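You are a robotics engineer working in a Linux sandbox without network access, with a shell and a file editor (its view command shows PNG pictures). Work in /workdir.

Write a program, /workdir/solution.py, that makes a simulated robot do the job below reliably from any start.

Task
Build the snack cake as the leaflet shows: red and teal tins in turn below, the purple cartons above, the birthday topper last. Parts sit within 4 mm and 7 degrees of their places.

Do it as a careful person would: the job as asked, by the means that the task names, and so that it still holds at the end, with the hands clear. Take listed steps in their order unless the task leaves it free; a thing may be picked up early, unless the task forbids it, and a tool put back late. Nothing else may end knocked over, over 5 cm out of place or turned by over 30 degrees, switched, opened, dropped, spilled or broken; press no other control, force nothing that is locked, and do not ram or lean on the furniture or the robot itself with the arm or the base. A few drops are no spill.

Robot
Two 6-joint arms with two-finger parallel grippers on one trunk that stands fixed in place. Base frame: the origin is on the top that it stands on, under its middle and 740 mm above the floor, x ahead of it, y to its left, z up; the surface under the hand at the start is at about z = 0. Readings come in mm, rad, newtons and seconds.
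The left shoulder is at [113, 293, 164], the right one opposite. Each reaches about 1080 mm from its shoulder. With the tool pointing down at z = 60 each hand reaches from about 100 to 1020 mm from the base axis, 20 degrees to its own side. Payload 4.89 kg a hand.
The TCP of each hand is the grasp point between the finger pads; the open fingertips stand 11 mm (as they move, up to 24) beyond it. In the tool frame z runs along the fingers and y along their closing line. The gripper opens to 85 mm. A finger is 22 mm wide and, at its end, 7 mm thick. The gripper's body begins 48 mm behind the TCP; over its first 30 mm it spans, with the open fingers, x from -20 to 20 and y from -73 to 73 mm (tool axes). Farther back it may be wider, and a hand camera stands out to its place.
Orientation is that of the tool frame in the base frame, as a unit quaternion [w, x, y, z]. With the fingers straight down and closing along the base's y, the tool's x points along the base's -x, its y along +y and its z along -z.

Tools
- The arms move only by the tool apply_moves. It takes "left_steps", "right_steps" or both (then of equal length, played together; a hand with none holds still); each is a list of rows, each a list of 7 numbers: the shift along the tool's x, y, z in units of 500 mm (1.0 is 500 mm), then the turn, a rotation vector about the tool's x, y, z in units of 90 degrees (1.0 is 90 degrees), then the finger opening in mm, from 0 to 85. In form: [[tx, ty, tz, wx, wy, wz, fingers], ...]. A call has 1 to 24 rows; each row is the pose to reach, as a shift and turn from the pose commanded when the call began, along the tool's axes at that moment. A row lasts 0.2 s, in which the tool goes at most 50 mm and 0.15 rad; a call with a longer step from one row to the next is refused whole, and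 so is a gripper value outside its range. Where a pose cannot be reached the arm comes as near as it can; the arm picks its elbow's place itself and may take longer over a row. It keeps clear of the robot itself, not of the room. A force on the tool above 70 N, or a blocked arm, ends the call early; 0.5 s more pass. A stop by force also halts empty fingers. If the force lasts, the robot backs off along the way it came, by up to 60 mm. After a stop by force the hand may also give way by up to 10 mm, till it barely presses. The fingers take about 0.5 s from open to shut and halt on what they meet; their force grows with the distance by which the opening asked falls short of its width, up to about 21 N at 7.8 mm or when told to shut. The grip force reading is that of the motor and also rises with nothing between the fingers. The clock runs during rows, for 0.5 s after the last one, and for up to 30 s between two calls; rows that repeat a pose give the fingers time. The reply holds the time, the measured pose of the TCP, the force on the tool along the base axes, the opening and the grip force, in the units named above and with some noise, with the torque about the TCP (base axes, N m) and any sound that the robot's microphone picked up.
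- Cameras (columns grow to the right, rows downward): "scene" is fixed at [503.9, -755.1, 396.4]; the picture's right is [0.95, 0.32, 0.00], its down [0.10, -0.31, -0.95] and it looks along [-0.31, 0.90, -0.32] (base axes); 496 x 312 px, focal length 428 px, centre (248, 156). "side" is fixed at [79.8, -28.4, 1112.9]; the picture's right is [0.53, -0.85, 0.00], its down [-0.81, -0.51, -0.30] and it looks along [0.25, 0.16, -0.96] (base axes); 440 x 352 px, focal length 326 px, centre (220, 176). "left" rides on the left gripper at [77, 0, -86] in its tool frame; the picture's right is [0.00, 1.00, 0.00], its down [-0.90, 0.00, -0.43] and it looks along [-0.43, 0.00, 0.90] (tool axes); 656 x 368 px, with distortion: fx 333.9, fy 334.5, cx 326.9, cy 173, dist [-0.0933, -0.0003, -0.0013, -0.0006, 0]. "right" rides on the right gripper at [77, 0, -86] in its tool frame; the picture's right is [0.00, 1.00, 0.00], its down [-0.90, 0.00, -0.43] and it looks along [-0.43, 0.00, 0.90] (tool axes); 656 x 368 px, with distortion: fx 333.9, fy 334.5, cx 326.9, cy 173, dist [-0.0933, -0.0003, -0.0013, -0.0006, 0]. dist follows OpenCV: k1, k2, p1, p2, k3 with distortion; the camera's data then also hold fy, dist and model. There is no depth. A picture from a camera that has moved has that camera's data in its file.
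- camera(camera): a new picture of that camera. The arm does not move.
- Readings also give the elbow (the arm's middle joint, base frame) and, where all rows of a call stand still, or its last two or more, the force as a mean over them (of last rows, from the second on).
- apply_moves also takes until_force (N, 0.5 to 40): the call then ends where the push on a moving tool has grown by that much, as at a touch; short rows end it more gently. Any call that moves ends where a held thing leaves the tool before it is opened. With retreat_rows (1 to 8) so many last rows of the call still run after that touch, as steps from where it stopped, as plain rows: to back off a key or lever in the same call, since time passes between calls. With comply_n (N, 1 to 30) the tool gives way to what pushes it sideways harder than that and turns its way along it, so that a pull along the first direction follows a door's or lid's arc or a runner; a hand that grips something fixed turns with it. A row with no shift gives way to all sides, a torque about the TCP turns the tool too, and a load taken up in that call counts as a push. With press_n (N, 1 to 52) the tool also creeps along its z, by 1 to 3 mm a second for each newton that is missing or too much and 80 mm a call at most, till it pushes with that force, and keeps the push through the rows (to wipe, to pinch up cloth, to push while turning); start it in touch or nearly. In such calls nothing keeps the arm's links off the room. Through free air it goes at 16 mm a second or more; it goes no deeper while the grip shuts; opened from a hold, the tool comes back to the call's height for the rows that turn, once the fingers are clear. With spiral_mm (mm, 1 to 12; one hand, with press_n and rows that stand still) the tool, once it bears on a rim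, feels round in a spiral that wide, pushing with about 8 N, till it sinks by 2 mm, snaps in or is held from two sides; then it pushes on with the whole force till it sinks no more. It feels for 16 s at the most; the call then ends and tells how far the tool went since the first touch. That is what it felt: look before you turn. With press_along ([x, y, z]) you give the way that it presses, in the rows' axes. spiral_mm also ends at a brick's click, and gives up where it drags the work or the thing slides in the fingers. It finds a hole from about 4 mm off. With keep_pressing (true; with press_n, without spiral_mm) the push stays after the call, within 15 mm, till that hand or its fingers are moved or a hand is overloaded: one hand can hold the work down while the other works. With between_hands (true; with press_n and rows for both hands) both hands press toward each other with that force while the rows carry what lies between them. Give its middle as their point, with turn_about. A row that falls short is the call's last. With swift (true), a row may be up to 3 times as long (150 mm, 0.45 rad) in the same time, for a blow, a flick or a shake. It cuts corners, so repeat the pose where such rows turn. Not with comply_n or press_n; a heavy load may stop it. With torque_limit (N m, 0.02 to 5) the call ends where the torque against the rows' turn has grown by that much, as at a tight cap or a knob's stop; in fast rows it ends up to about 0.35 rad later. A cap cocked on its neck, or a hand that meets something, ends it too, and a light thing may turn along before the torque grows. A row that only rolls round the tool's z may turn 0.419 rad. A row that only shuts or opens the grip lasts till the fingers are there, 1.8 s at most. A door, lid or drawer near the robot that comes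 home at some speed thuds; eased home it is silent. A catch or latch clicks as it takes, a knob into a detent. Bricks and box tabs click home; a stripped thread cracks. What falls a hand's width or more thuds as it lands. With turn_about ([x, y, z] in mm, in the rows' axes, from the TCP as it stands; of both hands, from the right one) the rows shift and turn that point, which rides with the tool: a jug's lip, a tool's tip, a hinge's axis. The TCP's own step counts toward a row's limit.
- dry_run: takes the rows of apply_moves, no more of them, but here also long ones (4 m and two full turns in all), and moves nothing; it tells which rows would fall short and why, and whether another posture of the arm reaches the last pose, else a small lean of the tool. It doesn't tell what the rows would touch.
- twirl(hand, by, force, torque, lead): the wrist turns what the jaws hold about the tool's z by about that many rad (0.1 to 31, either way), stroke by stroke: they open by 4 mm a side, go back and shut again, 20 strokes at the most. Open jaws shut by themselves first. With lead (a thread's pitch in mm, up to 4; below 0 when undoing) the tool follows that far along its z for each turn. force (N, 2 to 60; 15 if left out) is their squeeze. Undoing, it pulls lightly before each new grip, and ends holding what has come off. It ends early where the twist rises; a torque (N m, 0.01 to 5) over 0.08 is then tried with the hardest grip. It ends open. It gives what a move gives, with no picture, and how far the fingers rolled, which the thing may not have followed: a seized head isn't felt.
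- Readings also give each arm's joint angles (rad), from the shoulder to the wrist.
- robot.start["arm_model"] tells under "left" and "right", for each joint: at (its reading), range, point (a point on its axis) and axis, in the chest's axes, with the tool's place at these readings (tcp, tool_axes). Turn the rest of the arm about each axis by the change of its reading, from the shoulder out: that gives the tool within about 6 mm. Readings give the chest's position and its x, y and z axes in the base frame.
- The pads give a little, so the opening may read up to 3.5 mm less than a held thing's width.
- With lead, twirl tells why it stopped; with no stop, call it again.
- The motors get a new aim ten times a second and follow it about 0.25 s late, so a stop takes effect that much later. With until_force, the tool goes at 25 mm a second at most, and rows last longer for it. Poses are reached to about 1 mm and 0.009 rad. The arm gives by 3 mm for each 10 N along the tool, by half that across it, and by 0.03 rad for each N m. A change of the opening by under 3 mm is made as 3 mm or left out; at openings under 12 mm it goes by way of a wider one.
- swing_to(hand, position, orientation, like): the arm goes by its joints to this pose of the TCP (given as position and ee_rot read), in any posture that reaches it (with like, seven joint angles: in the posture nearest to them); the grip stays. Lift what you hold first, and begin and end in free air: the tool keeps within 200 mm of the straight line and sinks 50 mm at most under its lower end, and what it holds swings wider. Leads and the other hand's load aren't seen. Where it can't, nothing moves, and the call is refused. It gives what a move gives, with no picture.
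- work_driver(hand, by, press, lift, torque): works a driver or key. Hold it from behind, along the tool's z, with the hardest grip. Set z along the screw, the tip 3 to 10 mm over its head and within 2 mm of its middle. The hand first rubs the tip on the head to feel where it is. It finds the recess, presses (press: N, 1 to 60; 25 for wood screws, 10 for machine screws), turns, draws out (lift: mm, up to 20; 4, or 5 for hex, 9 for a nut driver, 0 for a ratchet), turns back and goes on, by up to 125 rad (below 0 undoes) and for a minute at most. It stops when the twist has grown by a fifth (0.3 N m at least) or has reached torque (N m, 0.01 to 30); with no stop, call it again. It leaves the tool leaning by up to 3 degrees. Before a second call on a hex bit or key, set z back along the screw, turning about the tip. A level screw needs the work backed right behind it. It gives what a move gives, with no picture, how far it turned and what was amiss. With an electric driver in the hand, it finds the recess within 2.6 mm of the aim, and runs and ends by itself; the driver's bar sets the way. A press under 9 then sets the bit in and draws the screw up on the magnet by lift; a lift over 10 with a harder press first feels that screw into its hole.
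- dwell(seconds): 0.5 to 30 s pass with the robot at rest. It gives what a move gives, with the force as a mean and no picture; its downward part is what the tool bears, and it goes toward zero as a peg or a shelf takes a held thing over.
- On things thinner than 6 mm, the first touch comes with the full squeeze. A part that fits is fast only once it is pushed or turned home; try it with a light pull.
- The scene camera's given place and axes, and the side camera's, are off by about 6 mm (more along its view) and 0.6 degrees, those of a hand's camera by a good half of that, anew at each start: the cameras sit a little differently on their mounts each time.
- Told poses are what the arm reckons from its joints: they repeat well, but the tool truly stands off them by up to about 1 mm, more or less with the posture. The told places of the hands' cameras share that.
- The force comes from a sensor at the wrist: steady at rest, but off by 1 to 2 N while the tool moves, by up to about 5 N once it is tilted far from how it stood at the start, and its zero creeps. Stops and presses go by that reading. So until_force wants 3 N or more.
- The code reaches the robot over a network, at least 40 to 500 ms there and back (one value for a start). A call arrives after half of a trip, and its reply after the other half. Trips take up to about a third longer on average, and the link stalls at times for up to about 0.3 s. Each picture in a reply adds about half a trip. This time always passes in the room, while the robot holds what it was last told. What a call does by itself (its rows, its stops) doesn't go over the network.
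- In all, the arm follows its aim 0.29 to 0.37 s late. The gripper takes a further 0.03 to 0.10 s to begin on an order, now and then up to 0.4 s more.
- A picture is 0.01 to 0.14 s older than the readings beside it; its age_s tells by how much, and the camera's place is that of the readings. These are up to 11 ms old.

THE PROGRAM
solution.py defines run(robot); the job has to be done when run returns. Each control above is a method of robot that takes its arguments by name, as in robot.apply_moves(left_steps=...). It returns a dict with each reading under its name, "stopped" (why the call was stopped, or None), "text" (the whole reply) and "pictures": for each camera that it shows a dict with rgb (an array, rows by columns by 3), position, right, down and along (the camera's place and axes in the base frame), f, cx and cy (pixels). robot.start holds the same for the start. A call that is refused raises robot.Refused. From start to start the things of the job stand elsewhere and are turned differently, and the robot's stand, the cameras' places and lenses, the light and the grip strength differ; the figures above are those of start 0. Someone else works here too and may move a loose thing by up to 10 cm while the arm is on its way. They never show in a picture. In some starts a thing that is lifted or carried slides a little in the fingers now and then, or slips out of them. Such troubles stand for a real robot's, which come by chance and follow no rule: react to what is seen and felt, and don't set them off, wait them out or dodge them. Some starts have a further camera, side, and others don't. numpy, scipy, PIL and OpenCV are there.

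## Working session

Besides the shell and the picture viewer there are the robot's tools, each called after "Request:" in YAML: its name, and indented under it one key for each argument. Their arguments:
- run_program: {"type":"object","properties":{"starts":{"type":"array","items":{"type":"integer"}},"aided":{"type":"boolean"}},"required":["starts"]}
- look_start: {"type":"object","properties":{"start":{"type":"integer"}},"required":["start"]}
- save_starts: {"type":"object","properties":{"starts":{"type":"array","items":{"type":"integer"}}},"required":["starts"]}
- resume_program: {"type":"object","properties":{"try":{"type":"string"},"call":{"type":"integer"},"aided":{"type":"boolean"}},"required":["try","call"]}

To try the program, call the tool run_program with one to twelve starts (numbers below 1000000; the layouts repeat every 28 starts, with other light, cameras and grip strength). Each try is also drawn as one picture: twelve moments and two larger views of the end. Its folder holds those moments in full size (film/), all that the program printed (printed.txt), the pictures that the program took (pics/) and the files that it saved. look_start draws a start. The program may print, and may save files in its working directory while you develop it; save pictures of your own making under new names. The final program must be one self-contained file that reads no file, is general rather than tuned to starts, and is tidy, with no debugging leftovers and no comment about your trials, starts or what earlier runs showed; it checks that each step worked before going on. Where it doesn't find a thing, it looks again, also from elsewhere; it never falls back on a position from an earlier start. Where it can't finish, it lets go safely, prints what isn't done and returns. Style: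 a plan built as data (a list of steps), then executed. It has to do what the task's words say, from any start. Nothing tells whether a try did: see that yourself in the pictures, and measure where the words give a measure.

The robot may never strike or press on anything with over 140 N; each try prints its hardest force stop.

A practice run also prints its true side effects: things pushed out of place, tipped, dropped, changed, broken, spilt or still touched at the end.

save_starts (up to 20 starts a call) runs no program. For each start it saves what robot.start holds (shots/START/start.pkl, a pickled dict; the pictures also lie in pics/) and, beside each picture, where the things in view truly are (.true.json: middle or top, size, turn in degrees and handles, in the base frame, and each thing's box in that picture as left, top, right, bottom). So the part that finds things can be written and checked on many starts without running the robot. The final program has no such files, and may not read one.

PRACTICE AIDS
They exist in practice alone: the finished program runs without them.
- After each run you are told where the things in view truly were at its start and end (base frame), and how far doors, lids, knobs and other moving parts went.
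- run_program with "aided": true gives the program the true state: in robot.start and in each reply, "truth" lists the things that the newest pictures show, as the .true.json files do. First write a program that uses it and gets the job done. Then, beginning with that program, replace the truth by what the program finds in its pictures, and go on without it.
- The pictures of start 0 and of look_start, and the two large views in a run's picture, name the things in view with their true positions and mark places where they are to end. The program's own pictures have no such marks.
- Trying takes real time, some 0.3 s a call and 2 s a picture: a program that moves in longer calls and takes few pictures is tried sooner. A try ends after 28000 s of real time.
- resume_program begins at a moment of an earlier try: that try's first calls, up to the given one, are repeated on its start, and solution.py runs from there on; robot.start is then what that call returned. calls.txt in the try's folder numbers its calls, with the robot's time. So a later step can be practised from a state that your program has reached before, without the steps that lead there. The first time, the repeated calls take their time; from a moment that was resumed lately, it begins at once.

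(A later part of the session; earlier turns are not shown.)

View /workdir/pics/a.png

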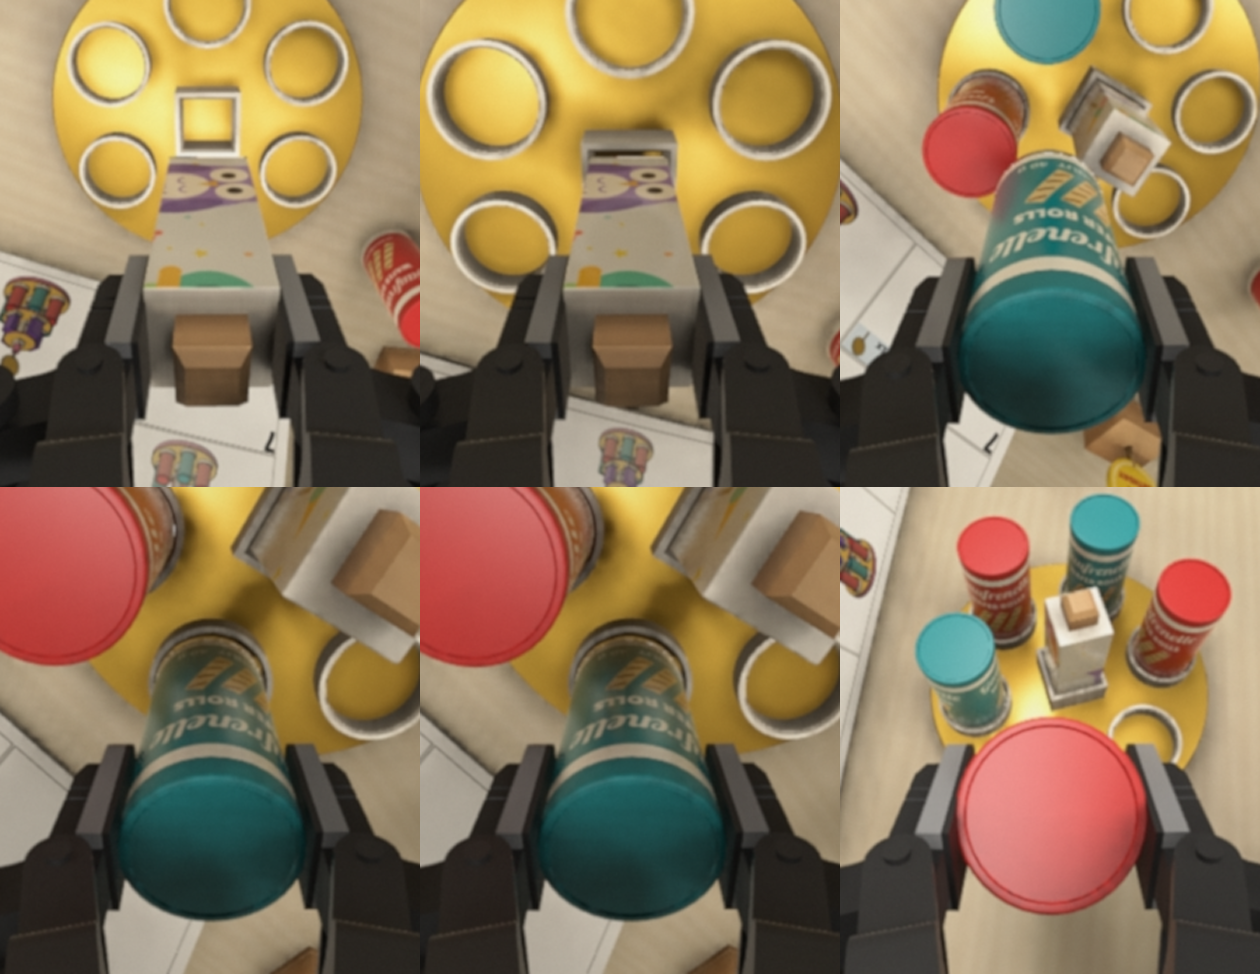

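```bash
cd /workdir && ls && wc -l src/*.py dev/*.py && cat build.sh && cat src/00_head.py src/10_maths.py src/20_parts.py src/30_body.py
```

```text
__pycache__
build.sh
dev
pics
runs
shots
solution.py
src
start0
    12 src/00_head.py
    57 src/10_maths.py
   143 src/20_parts.py
   116 src/30_body.py
   261 src/40_vision.py
   114 src/45_find.py
   300 src/50_arm.py
    67 src/60_grips.py
   166 src/70_cell.py
    27 src/80_plan.py
   279 src/90_build.py
    11 dev/a.py
    33 dev/explib.py
   118 dev/geo0.py
    25 dev/kin0.py
    21 dev/lay.py
    33 dev/load.py
     9 dev/near.py
    28 dev/ortho.py
     7 dev/r_head.py
    13 dev/sdata.py
    11 dev/sq_sum.py
    17 dev/t2.py
    11 dev/t_cam.py
    11 dev/t_dry.py
    21 dev/t_find.py
    19 dev/t_fit.py
    13 dev/t_miss.py
    45 dev/t_plan.py
    22 dev/t_self.py
    20 dev/util.py
    15 dev/why.py
    42 dev/x_aid.py
    20 dev/x_dry.py
    30 dev/x_house.py
    22 dev/x_mast.py
    49 dev/x_sq.py
    14 dev/x_sq2.py
     3 dev/x_survey.py
  2225 total
#!/bin/bash
# usage: build.sh [extra dev file]; joins src/*.py (and the extra file) into solution.py
cd /workdir
python - "$@" <<'P'
import glob,sys
parts=[open(f).read().strip('\n') for f in sorted(glob.glob('src/[0-9]*.py'))+sys.argv[1:]]
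open('solution.py','w').write('\n\n\n'.join(parts)+'\n')
P
python -m py_compile solution.py && wc -l solution.py
"""Builds the snack cake that the leaflet shows."""
import copy
import heapq
import itertools
import math
from dataclasses import dataclass, field, replace

import cv2
import numpy as np
from numpy.linalg import norm
from scipy import ndimage
from scipy.spatial.transform import Rotation
# ---------------------------------------------------------------- poses

UP = np.array([0.0, 0.0, 1.0])


def spin(axis, degrees):
    return Rotation.from_euler(axis, degrees, degrees=True).as_matrix()


def pose(at=(0, 0, 0), turn=None):
    """A 4 x 4 pose from a place (mm) and a rotation matrix."""
    T = np.eye(4)
    T[:3, 3] = at
    if turn is not None:
        T[:3, :3] = turn
    return T


def inverse(T):
    return pose(-T[:3, :3].T @ T[:3, 3], T[:3, :3].T)


def carried(T, points):
    return points @ T[:3, :3].T + T[:3, 3]


def shifted(T, by):
    return pose(T[:3, 3] + by, T[:3, :3])


def nudged(T, delta):
    """T shifted by delta[:3] and turned about its own origin by delta[3:]."""
    return pose(T[:3, 3] + delta[:3], Rotation.from_rotvec(delta[3:]).as_matrix() @ T[:3, :3])


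def change(A, B):
    """The nudge that takes pose A to pose B."""
    return np.r_[B[:3, 3] - A[:3, 3], Rotation.from_matrix(B[:3, :3] @ A[:3, :3].T).as_rotvec()]


def between(A, B, step=8.0):
    """Poses along the straight way from A to B, both included."""
    delta = change(A, B)
    count = int(max(norm(delta[:3]), 150 * norm(delta[3:])) / step) + 1
    return [nudged(A, delta * k / count) for k in range(count + 1)]


def heading(T):
    return math.degrees(math.atan2(T[1, 0], T[0, 0]))


def lean(T):
    return math.degrees(math.acos(np.clip(T[2, 2], -1, 1)))


def wrapped(angle, period=360.0):
    return (angle + period / 2) % period - period / 2
# ---------------------------------------------------------------- shapes of the things

@dataclass(eq=False)
class Solid:
    """A box, or a cylinder along its own z; with a bore it is an open socket."""
    round: bool
    half: np.ndarray
    frame: np.ndarray
    paint: tuple = ("dark", "dark")
    bore: np.ndarray = None

    def moved(self, T):
        return Solid(self.round, self.half, T @ self.frame, self.paint, self.bore)

    def distance(self, points):
        """Signed distance of points from the filled solid."""
        p = np.abs((points - self.frame[:3, 3]) @ self.frame[:3, :3])
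        if self.round:
            d = np.stack([np.hypot(p[:, 0], p[:, 1]) - self.half[0], p[:, 2] - self.half[2]], 1)
        else:
            d = p - self.half
        return norm(np.maximum(d, 0), axis=1) + np.minimum(d.max(1), 0)

    def skin(self, step=12.0):
        """Points on the outline of the solid."""
        x, y, z = (np.linspace(-h, h, int(2 * h / step) + 2) for h in self.half)
        if self.round:
            angles = np.linspace(0, 2 * np.pi, int(6.3 * self.half[0] / step) + 4, endpoint=False)
            ring = self.half[0] * np.c_[np.cos(angles), np.sin(angles)]
        else:
            ring = [(a, b) for a in x for b in y if abs(a) == x[-1] or abs(b) == y[-1]]
        return carried(self.frame, np.array([(a, b, c) for a, b in ring for c in z]))


def box(width, depth, z0, z1, paint="dark", at=None, bore=None, is_round=False):
    frame = (pose() if at is None else at) @ pose((0, 0, (z0 + z1) / 2))
    paint = (paint, paint) if isinstance(paint, str) else paint
    bore = None if bore is None else np.array([*bore, z1 - z0]) / 2
    return Solid(is_round, np.array([width, depth, z1 - z0]) / 2, frame, paint, bore)


def drum(diameter, z0, z1, paint="dark", at=None, bore=None):
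    return box(diameter, diameter, z0, z1, paint, at, bore and (bore, bore), True)


def around(radius, angle, z=0.0):
    return pose(turn=spin("z", angle)) @ pose((radius, 0, z))


@dataclass(eq=False)
class Kind:
    """A sort of thing. Its frame lies in the middle of its foot, z up.

    looks: its coloured solids; hull: the solids that hands keep clear of;
    tell: the solid by whose colour it is found;
    period: the turn about z after which it looks the same (0: any);
    holds: (turn of the closing line from y, width, height of the pads' middle);
    rests: the poses, besides upright, in which it can lie on the table;
    tilt: the hand's lean about its closing line that shows the held thing best;
    faced: it has a front that should keep facing the same way;
    soft: a hard grip would dent it;
    foot: the height of its frame as it stands ready.
    """
    name: str
    looks: list
    hull: list
    tell: Solid
    period: float
    holds: tuple = ()
    rests: tuple = ()
    tilt: float = 0.0
    faced: bool = False
    soft: bool = False
    foot: float = 0.0


def on_side(axis, degrees, half_width, half_length):
    return pose((0, 0, half_width), spin(axis, degrees)) @ pose((0, 0, -half_length))


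def tin(colour):
    looks = [drum(41.4, 0, 10, "white"), drum(41.4, 10, 76.5, colour),
             drum(41.4, 76.5, 82.7, "white"), drum(41.7, 82.7, 89, colour)]
    return Kind(colour + " tin", looks, [drum(42, 0, 89)], drum(42, 10, 89, colour), 0,
                ((0, 42, 75),), (on_side("y", 90, 21, 44.5),), soft=True)


DISC = ("gold", "pink")
TIN_ANGLES, CARTON_ANGLES = range(0, 360, 60), range(0, 360, 90)
TOPPER_DISC = pose((0, 0, 72), spin("x", 90))
SHEET = pose(turn=spin("y", 27)) @ pose((2, 0, 0))

BOARD = Kind(
    "board",
    [drum(199.6, 0, 16, DISC), box(39, 39, 16, 38.3, "white", bore=(31.4, 31.4))]
    + [drum(49.4, 16, 28.3, "white", around(68, a), 43.3) for a in TIN_ANGLES],
    [drum(200, 0, 16), drum(186, 16, 28), box(39, 39, 16, 38)],
    drum(200, 12, 16, "gold"), 180)
PILLAR = Kind(
    "pillar", [box(30, 30, 0, 91, "white"), box(15.8, 15.8, 91, 101, "wood")],
    [box(30, 30, 0, 91), box(16, 16, 91, 104)], box(16, 16, 91, 103, "wood"), 90,
    ((0, 30, 76),), (on_side("y", 90, 15, 52),))
RED_TIN, TEAL_TIN = tin("red"), tin("teal")
MIDDLE_TIER = Kind(
    "middle tier",
    [drum(144, 0, 6, DISC), box(26, 26, 6, 70, "white"), box(15.8, 15.8, 70, 80, "wood")]
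    + [box(27.1, 43.3, 6, 16.1, "white", around(50, a), (21.3, 37.1)) for a in CARTON_ANGLES],
    [drum(144, 0, 6), box(26, 26, 6, 70), box(16, 16, 70, 83)]
    + [box(27, 43, 6, 16, at=around(50, a)) for a in CARTON_ANGLES],
    drum(144, 2, 6, "gold"), 90, ((0, 26, 52),))
CARTON = Kind(
    "carton", [box(35.7, 19.6, 0, 62, "purple")], [box(36, 20, 0, 62)],
    box(36, 20, 0, 62, "purple"), 180, ((0, 20, 48), (90, 36, 48)),
    (on_side("y", 90, 18, 31), on_side("x", 90, 10, 31)), soft=True)
TOP_TIER = Kind(
    "top tier", [drum(92, 0, 6, DISC), box(26, 26, 6, 21, "white"), drum(19.8, 21, 44.3, "pink")],
    [drum(92, 0, 6), box(26, 26, 6, 21), drum(20, 21, 44)], drum(92, 2, 6, "gold"), 90,
    ((0, 26, 27),))
TOPPER = Kind(
    "topper", [drum(63.8, -2.3, 2.3, "yellow", TOPPER_DISC), drum(5, 0, 41, "wood")],
    [drum(64, -2.5, 2.5, at=TOPPER_DISC), drum(5, 0, 41)],
    drum(64, -2.5, 2.5, "gold", TOPPER_DISC), 180, ((0, 5, 84),), tilt=-30, faced=True, foot=5)
HOLDER = Kind("holder", [box(60, 50, 0, 30, "wood")], [box(60, 50, 0, 30)], None, 180)
LEAFLET = Kind(
    "leaflet", [box(2, 420, 0, 297, "paper", SHEET)],
    [box(6, 424, 0, 299, at=SHEET), box(120, 424, 0, 140, at=pose((135, 0, 0)))],
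    box(2, 420, 0, 297, "paper", SHEET), 360)


@dataclass(eq=False)
class Thing:
    kind: Kind
    pose: np.ndarray

    def solids(self, which):
        return [s.moved(self.pose) for s in getattr(self.kind, which)]


def assembly(parts):
    """The kind of a board with parts on it; these are things in the board's frame."""
    return replace(BOARD, name="cake", period=360,
                   looks=[solid for part in parts for solid in part.solids("looks")],
                   hull=[solid for part in parts for solid in part.solids("hull")])
# ---------------------------------------------------------------- the robot's body

UPPER_ARM, FOREARM, WRIST_OFFSET, WRIST_LINK, HAND_LENGTH = 425.0, 392.0, 134.0, 100.0, 242.0
TOOL_DOWN = np.diag([-1.0, 1.0, -1.0])
CAMERA = pose((76.8, 0, -87.1), spin("y", -25.486) @ spin("z", 90))
WIDE_OPEN, PAD_LENGTH = 85.0, 37.5
SHOULDER, UPPER, LOWER, WRIST, HAND = range(5)
RODS = np.array([(SHOULDER, 60, 4), (SHOULDER, 87, 3), (UPPER, 52, 9), (UPPER, 84, 3),
                 (LOWER, 64, 3), (LOWER, 42, 10), (LOWER, 54, 3),
                 (WRIST, 48, 4), (WRIST, 46, 5), (WRIST, 43, 5)])
ROD_LIMBS, ROD_RADII, ROD_BEADS = RODS.T
MAST = drum(66, 40, 700, at=pose((0, 0, 90), spin("y", -15)))
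MAST_FOOT = [drum(100, 0, 47), drum(84, 47, 80), box(182, 52, 78, 100, at=pose((-26, 0, 0))),
             drum(46, 0, 40, at=pose((0, 0, 90), spin("y", -15)))]


def fingertip(gap):
    """How far the fingertips stand beyond the TCP at this opening."""
    return min(24.0, math.sqrt(57.15 ** 2 - (gap / 2 - 4.9) ** 2) - 32.0)


def hand_beads(gap):
    """Spheres (x, y, z, radius; tool frame) that cover the hand."""
    tip, inner = fingertip(gap), gap / 2
    knuckle, elbow = np.array([inner + 26, tip - 47]), np.array([57 + gap / 10, -62 - gap / 3.5])
    finger = [(x, inner + y, tip - z, 0) for x in (-11, -4, 4, 11)
              for y, z in ((0, 0), (7, 0), (13, 7), (0, 12), (13, 20), (0, 25), (14, 33))]
    for x in (-7, 7):
        finger += [(x, inner + 8, tip - 43, 7), (x, inner + 17, tip - 45, 7)]
        finger += [(x, *(knuckle + (elbow - knuckle) * k / 4), 8) for k in range(5)]
        finger += [(1.7 * x, (inner + 21) / 2, (tip - 125) / 2, 8)]
    body = [(0, y, z, 21) for y in (-22, 0, 22) for z in (-68, -88)]
    body += [(0, 0, -122, 42), (80, 0, -98, 22), (55, 0, -112, 12), (-43, 0, -94, 18),
             (-43, 0, -110, 18)]
    return np.array(finger + [(x, -y, z, r) for x, y, z, r in finger] + body, float)


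def finger_solids(gap):
    """The fingers as they stand in the hand camera's way (tool frame)."""
    tip, solids = fingertip(gap), []
    for side in (-1, 1):
        solids += [box(24, 14, tip - 40, tip + 1, at=pose((0, side * (gap / 2 + 6.5), 0))),
                   box(40, 44, tip - 80, tip - 37, at=pose((0, side * (gap / 2 + 15), 0)))]
    return solids


def rod_distance(points, a, b):
    """Distance of points (n, m, 3) from the segments a-b (n, 3)."""
    p, d = points - a[:, None], (b - a)[:, None]
    t = np.clip((p * d).sum(2) / (d * d).sum(2), 0, 1)
    return norm(p - t[..., None] * d, axis=2)


class Linkage:
    """Kinematics of one arm; the left one is the mirror image of the right one."""

    def __init__(self, model, chest):
        self.shoulder = np.array(model["point"][0]) + chest
        self.mirror = np.array([1.0, model["axis"][0][2], 1.0])
        self.limits = np.delete(np.array(model["range"]), 2, 0) + (0.04, -0.04)
        at = pose((*self.shoulder[:2], 0))
        self.foot = [drum(186, 0, 100, at=at), drum(164, 100, 245, at=at)]
        self.berth = drum(440, 100, 700, at=at)

    def joints(self, poses):
        """Joint angles (n, 6) for tool poses; rows of nan where there are none."""
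        T = np.asarray(poses).reshape(-1, 4, 4)
        R = T[:, :3, :3] * self.mirror * self.mirror[:, None]
        wrist = (T[:, :3, 3] - self.shoulder) * self.mirror - HAND_LENGTH * R[:, :, 2]
        with np.errstate(invalid="ignore"):
            radial = np.sqrt(wrist[:, 0] ** 2 + wrist[:, 1] ** 2 - WRIST_OFFSET ** 2)
            pan = np.arctan2(wrist[:, 1], wrist[:, 0]) - np.arctan2(WRIST_OFFSET, radial)
            c, s, R = np.cos(pan)[:, None], np.sin(pan)[:, None], R @ TOOL_DOWN
            x, y, z = c * R[:, 0] + s * R[:, 1], c * R[:, 1] - s * R[:, 0], R[:, 2]
            pitch, roll = np.arctan2(x[:, 2], z[:, 2]), np.arcsin(-y[:, 2])
            out = radial - WRIST_LINK * np.cos(pitch)
            up = wrist[:, 2] + WRIST_LINK * np.sin(pitch)
            bend = np.arccos((out ** 2 + up ** 2 - UPPER_ARM ** 2 - FOREARM ** 2)
                             / (2 * UPPER_ARM * FOREARM))
            lift = np.arctan2(out, up) - np.arctan2(FOREARM * np.sin(bend),
                                                    UPPER_ARM + FOREARM * np.cos(bend))
        q = np.c_[pan, lift, bend, lift + bend - pitch, np.pi / 2 - roll,
                  -np.arctan2(y[:, 0], y[:, 1])]
        fine = ((q > self.limits[:, 0]) & (q < self.limits[:, 1])).all(1)
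        q[~(fine & (bend > 0.3) & (abs(roll) < 1.15) & (radial > 50))] = np.nan
        return q

    def layout(self, q):
        """Tool poses (n, 4, 4) and the ends of the arm's rods (n, 10, 2, 3) for joint angles."""
        pan, lift, bend, wrist1, wrist2, wrist3 = np.atleast_2d(q).T[:, :, None]
        pitch = lift + bend - wrist1
        out = np.c_[np.cos(pan), np.sin(pan), 0 * pan]
        side = np.cross(UP, out)
        R = Rotation.from_euler("z", pan) * Rotation.from_euler(
            "YXZ", np.c_[pitch, np.pi / 2 - wrist2, -wrist3])
        R = R.as_matrix() @ TOOL_DOWN
        elbow = UPPER_ARM * (np.sin(lift) * out + np.cos(lift) * UP)
        wrist = elbow + FOREARM * (np.sin(lift + bend) * out + np.cos(lift + bend) * UP)
        ahead, knee = np.cos(pitch) * out - np.sin(pitch) * UP, wrist + WRIST_OFFSET * side
        hub, along = knee + WRIST_LINK * ahead, R[:, :, 2]
        upper = [136 * side + share * elbow for share in (0, 0.14, 0.86, 1)]
        lower = [7 * side + elbow + share * (wrist - elbow) for share in (0, 0.2, 0.85, 1)]
        rods = [(38 * side, upper[0]), *zip(upper, upper[1:]), *zip(lower, lower[1:]),
                (wrist + 40 * side, knee), (knee - 10 * ahead, knee + 110 * ahead),
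                (hub - 30 * along, hub + 100 * along)]
        T = np.tile(np.eye(4), (len(R), 1, 1))
        T[:, :3, :3] = R * self.mirror * self.mirror[:, None]
        T[:, :3, 3] = (hub + HAND_LENGTH * along) * self.mirror + self.shoulder
        return T, np.array(rods).transpose(2, 0, 1, 3) * self.mirror + self.shoulder


def rod_beads(rods):
    """Centres (n, m, 3), radii and limbs of spheres that cover the rods."""
    rod = np.repeat(np.arange(len(RODS)), ROD_BEADS)
    t = np.concatenate([np.linspace(0, 1, n) for n in ROD_BEADS])[:, None]
    return rods[:, rod, 0] * (1 - t) + rods[:, rod, 1] * t, ROD_RADII[rod], ROD_LIMBS[rod]
```

```bash
cd /workdir && cat src/40_vision.py src/45_find.py
```

```text
# ---------------------------------------------------------------- pictures

PAINTS = {"table": (1.04, 1, 0.9), "dark": (1, 1, 1), "white": (1, 1, 1), "gold": (1.25, 1, 0.45),
          "pink": (1.5, 1, 1.15), "red": (1.9, 0.5, 0.5), "teal": (0.4, 1.1, 1.15),
          "purple": (1.1, 0.7, 1.7), "wood": (1.2, 1, 0.78), "yellow": (1.25, 1, 0.2),
          "paper": (0.96, 1, 1.08)}
PAINT_NAMES = list(PAINTS)
CHANNELS = np.array([[1, -1, 0], [0.5, 0.5, -1], [0.3, 0.4, 0.3]], np.float32)
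CHROMA = np.array(list(PAINTS.values())) @ CHANNELS[:2].T


def span(start, rays, is_round, half):
    """Where rays enter and leave the endless prism of a solid's cross-section."""
    if is_round:
        a, b = (rays[:, :2] ** 2).sum(1), rays[:, :2] @ start[:2]
        root = np.sqrt(b * b - a * (start[:2] @ start[:2] - half[0] ** 2))
        return (-b - root) / a, (root - b) / a
    near, far = (-half[:2] - start[:2]) / rays[:, :2], (half[:2] - start[:2]) / rays[:, :2]
    return np.minimum(near, far).max(1), np.maximum(near, far).min(1)


def cast(eye, rays, solids):
    """For each unit ray: the distance to what it meets, its paint and whether that is a top."""
    depth = np.full(len(rays), np.inf)
    paint, top = np.zeros(len(rays), int), np.zeros(len(rays), bool)
    for solid in solids:
        to, size = solid.frame[:3, 3] - eye, norm(solid.half)
        near = np.flatnonzero(rays @ to > math.sqrt(max(to @ to - size ** 2, 0)) - 1e-6)
        if not len(near):
            continue
        start, d = -to @ solid.frame[:3, :3], rays[near] @ solid.frame[:3, :3]
        with np.errstate(all="ignore"):
            enter, leave = span(start, d, solid.round, solid.half)
            ends = (solid.half[2] * np.array([[-1], [1]]) - start[2]) / d[:, 2]
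            on_end, hit = ends.min(0) > enter, np.maximum(enter, ends.min(0))
            if solid.bore is not None:
                a, b = span(start, d, solid.round, solid.bore)
                hollow = (hit > a) & (hit < b)
                hit, on_end = np.where(hollow, b, hit), on_end & ~hollow
            met = (hit < np.minimum(leave, ends.max(0))) & (hit < depth[near]) & (hit > 0)
        near, on_end = near[met], on_end[met]
        depth[near], top[near] = hit[met], on_end & (solid.frame[2, 2] > 0.9)
        paint[near] = np.where(on_end, *(PAINT_NAMES.index(p) for p in solid.paint))
    return depth, paint, top


def edge_points(solid, eye, step):
    """Points on a solid's edges and outline as seen from eye, and the edges' directions."""
    def spread(half):
        count = int(2 * half / step) + 1
        return (np.arange(count) + 0.5) / count * 2 - 1

    rows = []
    for half in (solid.half, solid.bore)[:1 if solid.bore is None else 2]:
        if solid.round:
            angle = np.pi * spread(np.pi * half[0])
            c, s, o = np.cos(angle), np.sin(angle), 0 * angle
            rows += [np.c_[c * half[0], s * half[0], o + z, -s, c, o] for z in (-half[2], half[2])]
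            continue
        for axis, u, v in itertools.product(range(3), (-1, 1), (-1, 1)):
            w = spread(half[axis] - 0.5)[:, None] * (1 - 0.5 / half[axis])
            along = np.eye(3)[axis]
            rows.append(np.c_[(w * along + np.roll((0, u, v), axis)) * half, along + 0 * w])
    x, y, _ = carried(inverse(solid.frame), eye)
    radius, off_axis = solid.half[0], math.hypot(x, y)
    for side in (-1, 1) if solid.round and off_axis > 1.05 * radius else ():
        angle = math.atan2(y, x) + side * math.acos(radius / off_axis)
        rows.append([(radius * math.cos(angle), radius * math.sin(angle), z, 0, 0, 1)
                     for z in spread(solid.half[2]) * solid.half[2]])
    rows = np.vstack(rows)
    return carried(solid.frame, rows[:, :3]), rows[:, 3:] @ solid.frame[:3, :3].T


@dataclass(eq=False)
class Camera:
    """What is learnt about a hand camera: how it sits on its mount and its colour cast."""
    mount: np.ndarray = field(default_factory=pose)
    gain: np.ndarray = field(default_factory=lambda: np.ones(3))

    def balance(self, views):
        """Sets the gain by the colour of the table between the two arms."""
        spots = np.array([(x, y, 0) for x in range(80, 440, 10) for y in range(-450, 520, 10)])
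        rgb = np.vstack([view.lookup(view.rgb, at)[view.lookup(view.free, at) > 0]
                         for view in views for at in [view.pixels(spots)]]) + 1.0
        if len(rgb) > 100:
            self.gain = np.array(PAINTS["table"]) / np.median(rgb / rgb[:, 1:2], 0)


class View:
    """A hand camera's picture; free marks where the robot does not stand in the way."""

    def __init__(self, picture, camera, gap, beads):
        axes = np.array([picture["right"], picture["down"], picture["along"]]).T
        self.told = pose(picture["position"], Rotation.from_matrix(axes).as_matrix())
        self.tool = self.told @ inverse(CAMERA)
        self.camera, self.rgb, self.dist = camera, picture["rgb"], picture["dist"]
        self.focal = np.array([picture["f"], picture["fy"]])
        self.centre = np.array([picture["cx"], picture["cy"]]) - 0.5
        self.free = np.zeros(self.rgb.shape[:2], np.uint8)
        self.free[3:-3, 3:-3] = 1
        for solid in finger_solids(gap):
            corners = self.pixels(solid.moved(self.tool).skin(), wide=True)
            cv2.fillConvexPoly(self.free, cv2.convexHull(corners.astype(np.int32)), 0)
        for middle, bead in zip(self.pixels(beads[:, :3], wide=True), beads):
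            depth = (bead[:3] - self.eye) @ self.pose[:3, 2]
            if depth > bead[3] and abs(middle).max() < 900:
                cv2.circle(self.free, middle.astype(int), int(self.focal[0] * bead[3] / depth), 0, -1)

    @property
    def pose(self):
        return self.told @ self.camera.mount

    @property
    def eye(self):
        return self.pose[:3, 3]

    def imagined(self, tool):
        """The view that the same camera would have from another tool pose."""
        view = copy.copy(self)
        view.told = tool @ CAMERA
        return view

    def channels(self):
        """Two colour differences and the brightness of each pixel."""
        return cv2.transform(self.rgb.astype(np.float32), CHANNELS * self.camera.gain)

    def clarity(self, points):
        """From 0 to 1, how well a small thing at each point would show."""
        rays = self.eye - points
        far = norm(rays, axis=1)
        whole = np.min([self.lookup(self.free, self.pixels(points + by))
                        for by in ((25, 25, 0), (-25, -25, 0), (25, -25, 90), (-25, 25, 90))], 0)
        return whole * np.minimum(500 * rays[:, 2] / far ** 2, 1)

    def pixels(self, points, wide=False):
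        """Where points show; those far outside are set off the picture unless wide."""
        p = carried(inverse(self.pose), points)
        x, y = (p[..., :2] / np.maximum(p[..., 2:], 1)).T
        k1, k2, p1, p2, _ = self.dist
        r = np.minimum(x * x + y * y, 2.5)
        grow = 1 + k1 * r + k2 * r * r
        flat = np.stack([x * grow + 2 * p1 * x * y + p2 * (r + 2 * x * x),
                         y * grow + 2 * p2 * x * y + p1 * (r + 2 * y * y)]).T
        if not wide:
            flat[(r.T >= 2.5) | (p[..., 2] < 20)] = -9
        return np.clip(flat, -9, 9) * self.focal + self.centre

    def lookup(self, image, pixels):
        """Values of an image at the nearest pixels; outside, those of its border."""
        column = np.clip(pixels[..., 0] + 0.5, 0, image.shape[1] - 1).astype(int)
        return image[np.clip(pixels[..., 1] + 0.5, 0, image.shape[0] - 1).astype(int), column]

    def edges(self, thing, scene):
        """A thing's visible edges: points, shifts across them of a pixel, colour steps there."""
        eye, own = self.eye, thing.solids("looks")
        step = 4 * norm(own[-1].frame[:3, 3] - eye) / self.focal[0]
        points, along = map(np.vstack, zip(*(edge_points(s, eye, step) for s in own)))
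        once = np.unique(points.round(2), axis=0, return_index=True)[1]
        points, along = points[once], along[once]
        rays = points - eye
        far = norm(rays, axis=1, keepdims=True)
        across = np.cross(rays / far, along)
        keep = (self.lookup(self.free, self.pixels(points)) > 0) & (norm(across, axis=1) > 0.2)
        points, rays, far, across = points[keep], rays[keep], far[keep], across[keep]
        across *= far / self.focal[0] / norm(across, axis=1, keepdims=True)
        fan = (rays + across * np.array([0, -2.5, -0.7, 0.7, 2.5])[:, None, None]) / far
        solids = own + [s for other in scene if other is not thing for s in other.solids("looks")]
        depth, paint, top = (a.reshape(5, -1) for a in cast(eye, fan.reshape(-1, 3), solids))
        chroma = CHROMA[paint]
        tint = np.c_[chroma[3] - chroma[2], 0 * far]
        faint = norm(tint, axis=1) < 0.2
        tint[faint] = np.outer(top[3] * 0.5 - top[2] * 0.5, (0, 0, 1))[faint]
        plain = (norm(chroma[[1, 4]] - chroma[[2, 3]], axis=2) < 0.15).all(0)
        keep = (depth[0] > far[:, 0] - 1) & plain & tint.any(1)
        return points[keep], across[keep], tint[keep]

    def profiles(self, points, across, tint, reach):
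        """How strongly the picture shows each edge at half-pixel offsets within reach."""
        offsets = np.arange(-reach - 3, reach + 3.1, 0.5)
        at = self.pixels(points)
        normal = self.pixels(points + across) - at
        along = normal[:, ::-1] * (-1, 1)
        spots = (at[:, None] + normal[:, None] * offsets[:, None]).astype(np.float32)
        image = self.channels()
        values = sum(cv2.remap(image, spots + (k * along[:, None]).astype(np.float32), None,
                               cv2.INTER_LINEAR, borderMode=cv2.BORDER_REPLICATE) for k in (-1, 0, 1))
        colour = np.einsum("nkc,nc->nk", values, tint / (tint ** 2).sum(1, keepdims=True))
        slope = ndimage.gaussian_filter1d(colour, 1.6, axis=1, order=1)
        return (8 * slope / (values[..., 2].mean(1, keepdims=True) + 15))[:, 6:-6]


# ---------------------------------------------------------------- fitting shapes to pictures

ON_TABLE = np.array([6, 6, 0.4, 0, 0, 0.2])
MOUNT_SLACK = np.array([3, 3, 3, 0.006, 0.006, 0.006])


def leverage(points, across, frame):
    """Pixels that edges move across themselves for a shift and turn along a frame's axes."""
    push = across / (across ** 2).sum(1, keepdims=True)
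    return np.c_[push @ frame[:3, :3], np.cross(points - frame[:3, 3], push) @ frame[:3, :3]]


def peaks(profiles, reach):
    """Offset of the best edge in each profile, and whether there is a clear one."""
    offsets = np.linspace(-reach, reach, profiles.shape[1])[1:-1]
    a, b, c = profiles[:, :-2], profiles[:, 1:-1], profiles[:, 2:]
    merit = ((b >= a) & (b >= c) & (b > 0.2)) * b * np.exp(-0.5 * (offsets / reach) ** 2)
    best = np.arange(len(merit)), merit.argmax(1)
    fine = 0.25 * (a - c)[best] / np.minimum((a - 2 * b + c)[best], -1e-6)
    return offsets[best[1]] + np.clip(fine, -0.5, 0.5), merit[best] > 0


def voted(profiles, rows, reach):
    """Among many trial moves, the one that lays the most edges on edges of the picture."""
    trials = np.random.default_rng(0).normal(size=(3000, rows.shape[1]))
    trials *= np.linspace(0, 1.3, len(trials))[:, None]
    few = slice(None, None, len(rows) // 400 + 1)
    merit = np.pad(ndimage.gaussian_filter1d(np.clip(profiles[few], 0, 0.6), 2.5), ((0, 0), (1, 1)))
    column = np.clip(2 * (trials @ rows[few].T + reach) + 1.5, 0, merit.shape[1] - 1).astype(int)
    return trials[merit[np.arange(len(merit)), column].mean(1).argmax()]


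def fit(things, views, scene, slack=ON_TABLE, frame=None, reach=10, mount_slack=np.zeros(6)):
    """Moves each thing till its edges lie on those in the pictures.

    slack: how far it may be off along and about the axes of frame (default: upright, at the
    thing). With mount_slack, the camera is set right too. Returns the share of the edge points
    that were found in place, and their number.
    """
    frames = [pose(t.pose[:3, 3]) if frame is None else frame for t in things]
    first, mount = [t.pose for t in things], views[0].camera.mount
    scale = np.r_[np.tile(slack, len(things)), mount_slack]
    move = np.zeros(len(scale))
    for search in (reach, 5, 3, 2):
        rows, profiles = [], []
        for (k, thing), view in itertools.product(enumerate(things), views):
            points, across, tint = view.edges(thing, scene)
            if len(points):
                block = np.zeros((len(points), len(scale)))
                block[:, 6 * k:6 * k + 6] = leverage(points, across, frames[k])
                block[:, -6:] = -leverage(points, across, view.pose)
                rows.append(block * scale)
                profiles.append(view.profiles(points, across, tint, search))
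        if not rows:
            return 0.0, 0
        rows, profiles = np.vstack(rows), np.vstack(profiles)
        offsets, found = peaks(profiles, search)
        step = 0 * move
        if search > 5:
            step = voted(profiles, rows, search)
        for _ in range(0 if search > 5 else 6):
            weight = found / (1 + ((offsets - rows @ step) / (0.25 * search)) ** 2)
            step = np.linalg.solve(rows.T * weight @ rows + np.eye(len(move)),
                                   rows.T @ (weight * offsets) - move)
        move += step
        moves = [nudged(pose(), delta) for delta in (move * scale).reshape(-1, 6)]
        for thing, start, at, by in zip(things, first, frames, moves):
            thing.pose = at @ by @ inverse(at) @ start
        views[0].camera.mount = mount @ moves[-1]
    return float(np.mean(found & (abs(offsets - rows @ step) < 1))), len(rows)
# ---------------------------------------------------------------- finding things in pictures

TABLE_FROM, TABLE_TO = (-30, -560), (670, 1000)
HUES = {"red": (-5, 38, 0.25, 9), "wood": (34, 64, 0.13, 0.5), "gold": (58, 135, 0.15, 9),
        "teal": (-178, -125, 0.2, 9), "purple": (-95, -40, 0.2, 9), "paper": (-160, -70, 0.07, 0.3)}
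CREDIBLE, CONVINCING = 1.0, 1.35


def table_grid(step):
    x, y = np.meshgrid(*(np.arange(a, b, step) for a, b in zip(TABLE_FROM, TABLE_TO)))
    return np.c_[x.ravel(), y.ravel(), np.zeros(x.size)]


def painted(view, kind):
    """1 where a view shows the colour of a kind's tell, 0 where not, nan where it can't tell."""
    channels = cv2.GaussianBlur(view.channels(), (0, 0), 1)
    tint = channels[..., :2] / (channels[..., 2:] + 5) - CHROMA[0].astype(np.float32)
    hue, strength = np.degrees(np.arctan2(tint[..., 1], tint[..., 0])), norm(tint, axis=2)
    low, high, least, most = HUES[kind.tell.paint[0]]
    shown = (hue > low) & (hue < high) & (strength > least) & (strength < most)
    glare = ~shown & (view.rgb[..., :2].min(2) > 238)
    return np.where((view.free > 0) & ~glare, shown, np.float32("nan"))


def covered(view, things):
    """The pixels of a view that the things take up."""
    mask = np.zeros_like(view.free)
    for solid in (solid for thing in things for solid in thing.solids("hull")):
        outline = view.pixels(solid.skin())
        outline = outline[outline[:, 0] > -2000]
        if len(outline):
            cv2.fillConvexPoly(mask, cv2.convexHull(outline.astype(np.int32)), 1)
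    return cv2.dilate(mask, np.ones((11, 11), np.uint8)) > 0


def likeness(kind, poses, clues):
    """For each pose: how well the colour in the clues fills the tell and ends at its outline.

    clues maps views to what painted gives. Also returns the share of the tell that each shows.
    """
    tell = kind.tell
    step = tell.half.max() / 2.5
    inner = np.vstack([replace(tell, half=share * tell.half).skin(step) for share in (0.4, 0.8)])
    wider = replace(tell, half=tell.half + np.minimum(tell.half / 2, 25))
    probes = np.vstack([inner, edge_points(wider, tell.frame[:3, 3], step)[0]])
    points = probes @ poses[:, :3, :3].transpose(0, 2, 1) + poses[:, None, :3, 3]
    values = np.array([view.lookup(clue, view.pixels(points)) for view, clue in clues.items()])
    known, values = ~np.isnan(values), np.nan_to_num(values)
    inside, outside = slice(len(inner)), slice(len(inner), None)
    fill = values[..., inside].sum((0, 2)) / (known[..., inside].sum((0, 2)) + 1)
    spill = (values[..., outside].sum((0, 2)) + 1) / (known[..., outside].sum((0, 2)) + 2)
    return fill - spill, known.mean(2)


def places(kind, rest, clues):
    """The poses, resting this way, whose colours fit best, each with a clear view of it."""
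    tell, size = kind.tell.moved(rest), kind.tell.half.max()
    spots = table_grid(np.clip(size / 6, 2.5, 12)) + tell.frame[2, 3] * UP
    spots = spots[np.any([view.lookup(ndimage.maximum_filter(clue > 0, int(size / 5) + 1) * view.free,
                                      view.pixels(spots)) for view, clue in clues.items()], 0)]
    turns = [0] if tell.round and lean(tell.frame) < 1 else range(0, 180, 15)
    if kind is LEAFLET:
        turns, spots = range(-12, 13, 4), spots[spots[:, 0] > 450]
    if not len(spots):
        return
    turned = [pose(turn=spin("z", a)) @ shifted(rest, -tell.frame[:3, 3]) for a in turns]
    poses, spots = np.tile(turned, (len(spots), 1, 1)), np.repeat(spots, len(turns), 0)
    poses[:, :3, 3] += spots
    batches = [likeness(kind, batch, clues) for batch in np.array_split(poses, len(poses) // 2000 + 1)]
    scores, shares = (np.concatenate(parts, -1) for parts in zip(*batches))
    scores[shares.max(0) < (0.3 if kind is LEAFLET else 0.65)] = 0
    for _ in range(3):
        best = scores.argmax()
        if scores[best] < 0.25:
            return
        merits = shares[:, best] ** 4 / norm([view.eye for view in clues] - spots[best], axis=1)
        for k in np.argsort(-merits)[:2]:
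            if merits[k] > 0.3 * merits.max():
                yield poses[best], list(clues)[k]
        scores[norm(spots - spots[best], axis=1) < size] = 0


def find(kind, views, scene, fallen):
    """A thing of this kind that the views show besides those of the scene, or None.

    With fallen it may also lie on its side.
    """
    clues = {view: painted(view, kind) for view in views}
    for view, clue in clues.items():
        clue[(clue > 0) & covered(view, scene)] = np.nan
    best, merit = None, CREDIBLE
    for rest in (pose(kind.foot * UP), *kind.rests * fallen):
        if lean(rest) > 1:
            turns = (0, 180) if kind.tell.half.max() > 10 else range(0, 360, 15)
        else:
            turns = range(0, kind.period or 1, 15) if kind.tell.round and not kind.faced else (0,)
        for place, view in places(kind, rest, clues) if merit < CONVINCING else ():
            pivot = pose((place @ kind.tell.frame)[:3, 3])
            for turn in turns:
                thing = Thing(kind, pivot @ pose(turn=spin("z", turn)) @ inverse(pivot) @ place)
                share, count = fit([thing], [view], scene)
                score = share * count / (count + 10) + likeness(kind, thing.pose[None], clues)[0][0]
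                if share > 0.35 and score - lean(rest) / 900 > merit:
                    best, merit = thing, score - lean(rest) / 900
    log("find", kind.name, merit, best and best.pose[:3, 3], best and lean(best.pose))
    return best


def is_gone(thing, view, scene):
    """Whether a view plainly shows that a thing is not where it was."""
    clue = painted(view, thing.kind)
    clue[covered(view, [other for other in scene if other is not thing])] = np.nan
    score, share = likeness(thing.kind, thing.pose[None], {view: clue})
    return share.max() > 0.6 and score[0] < 0.2
```

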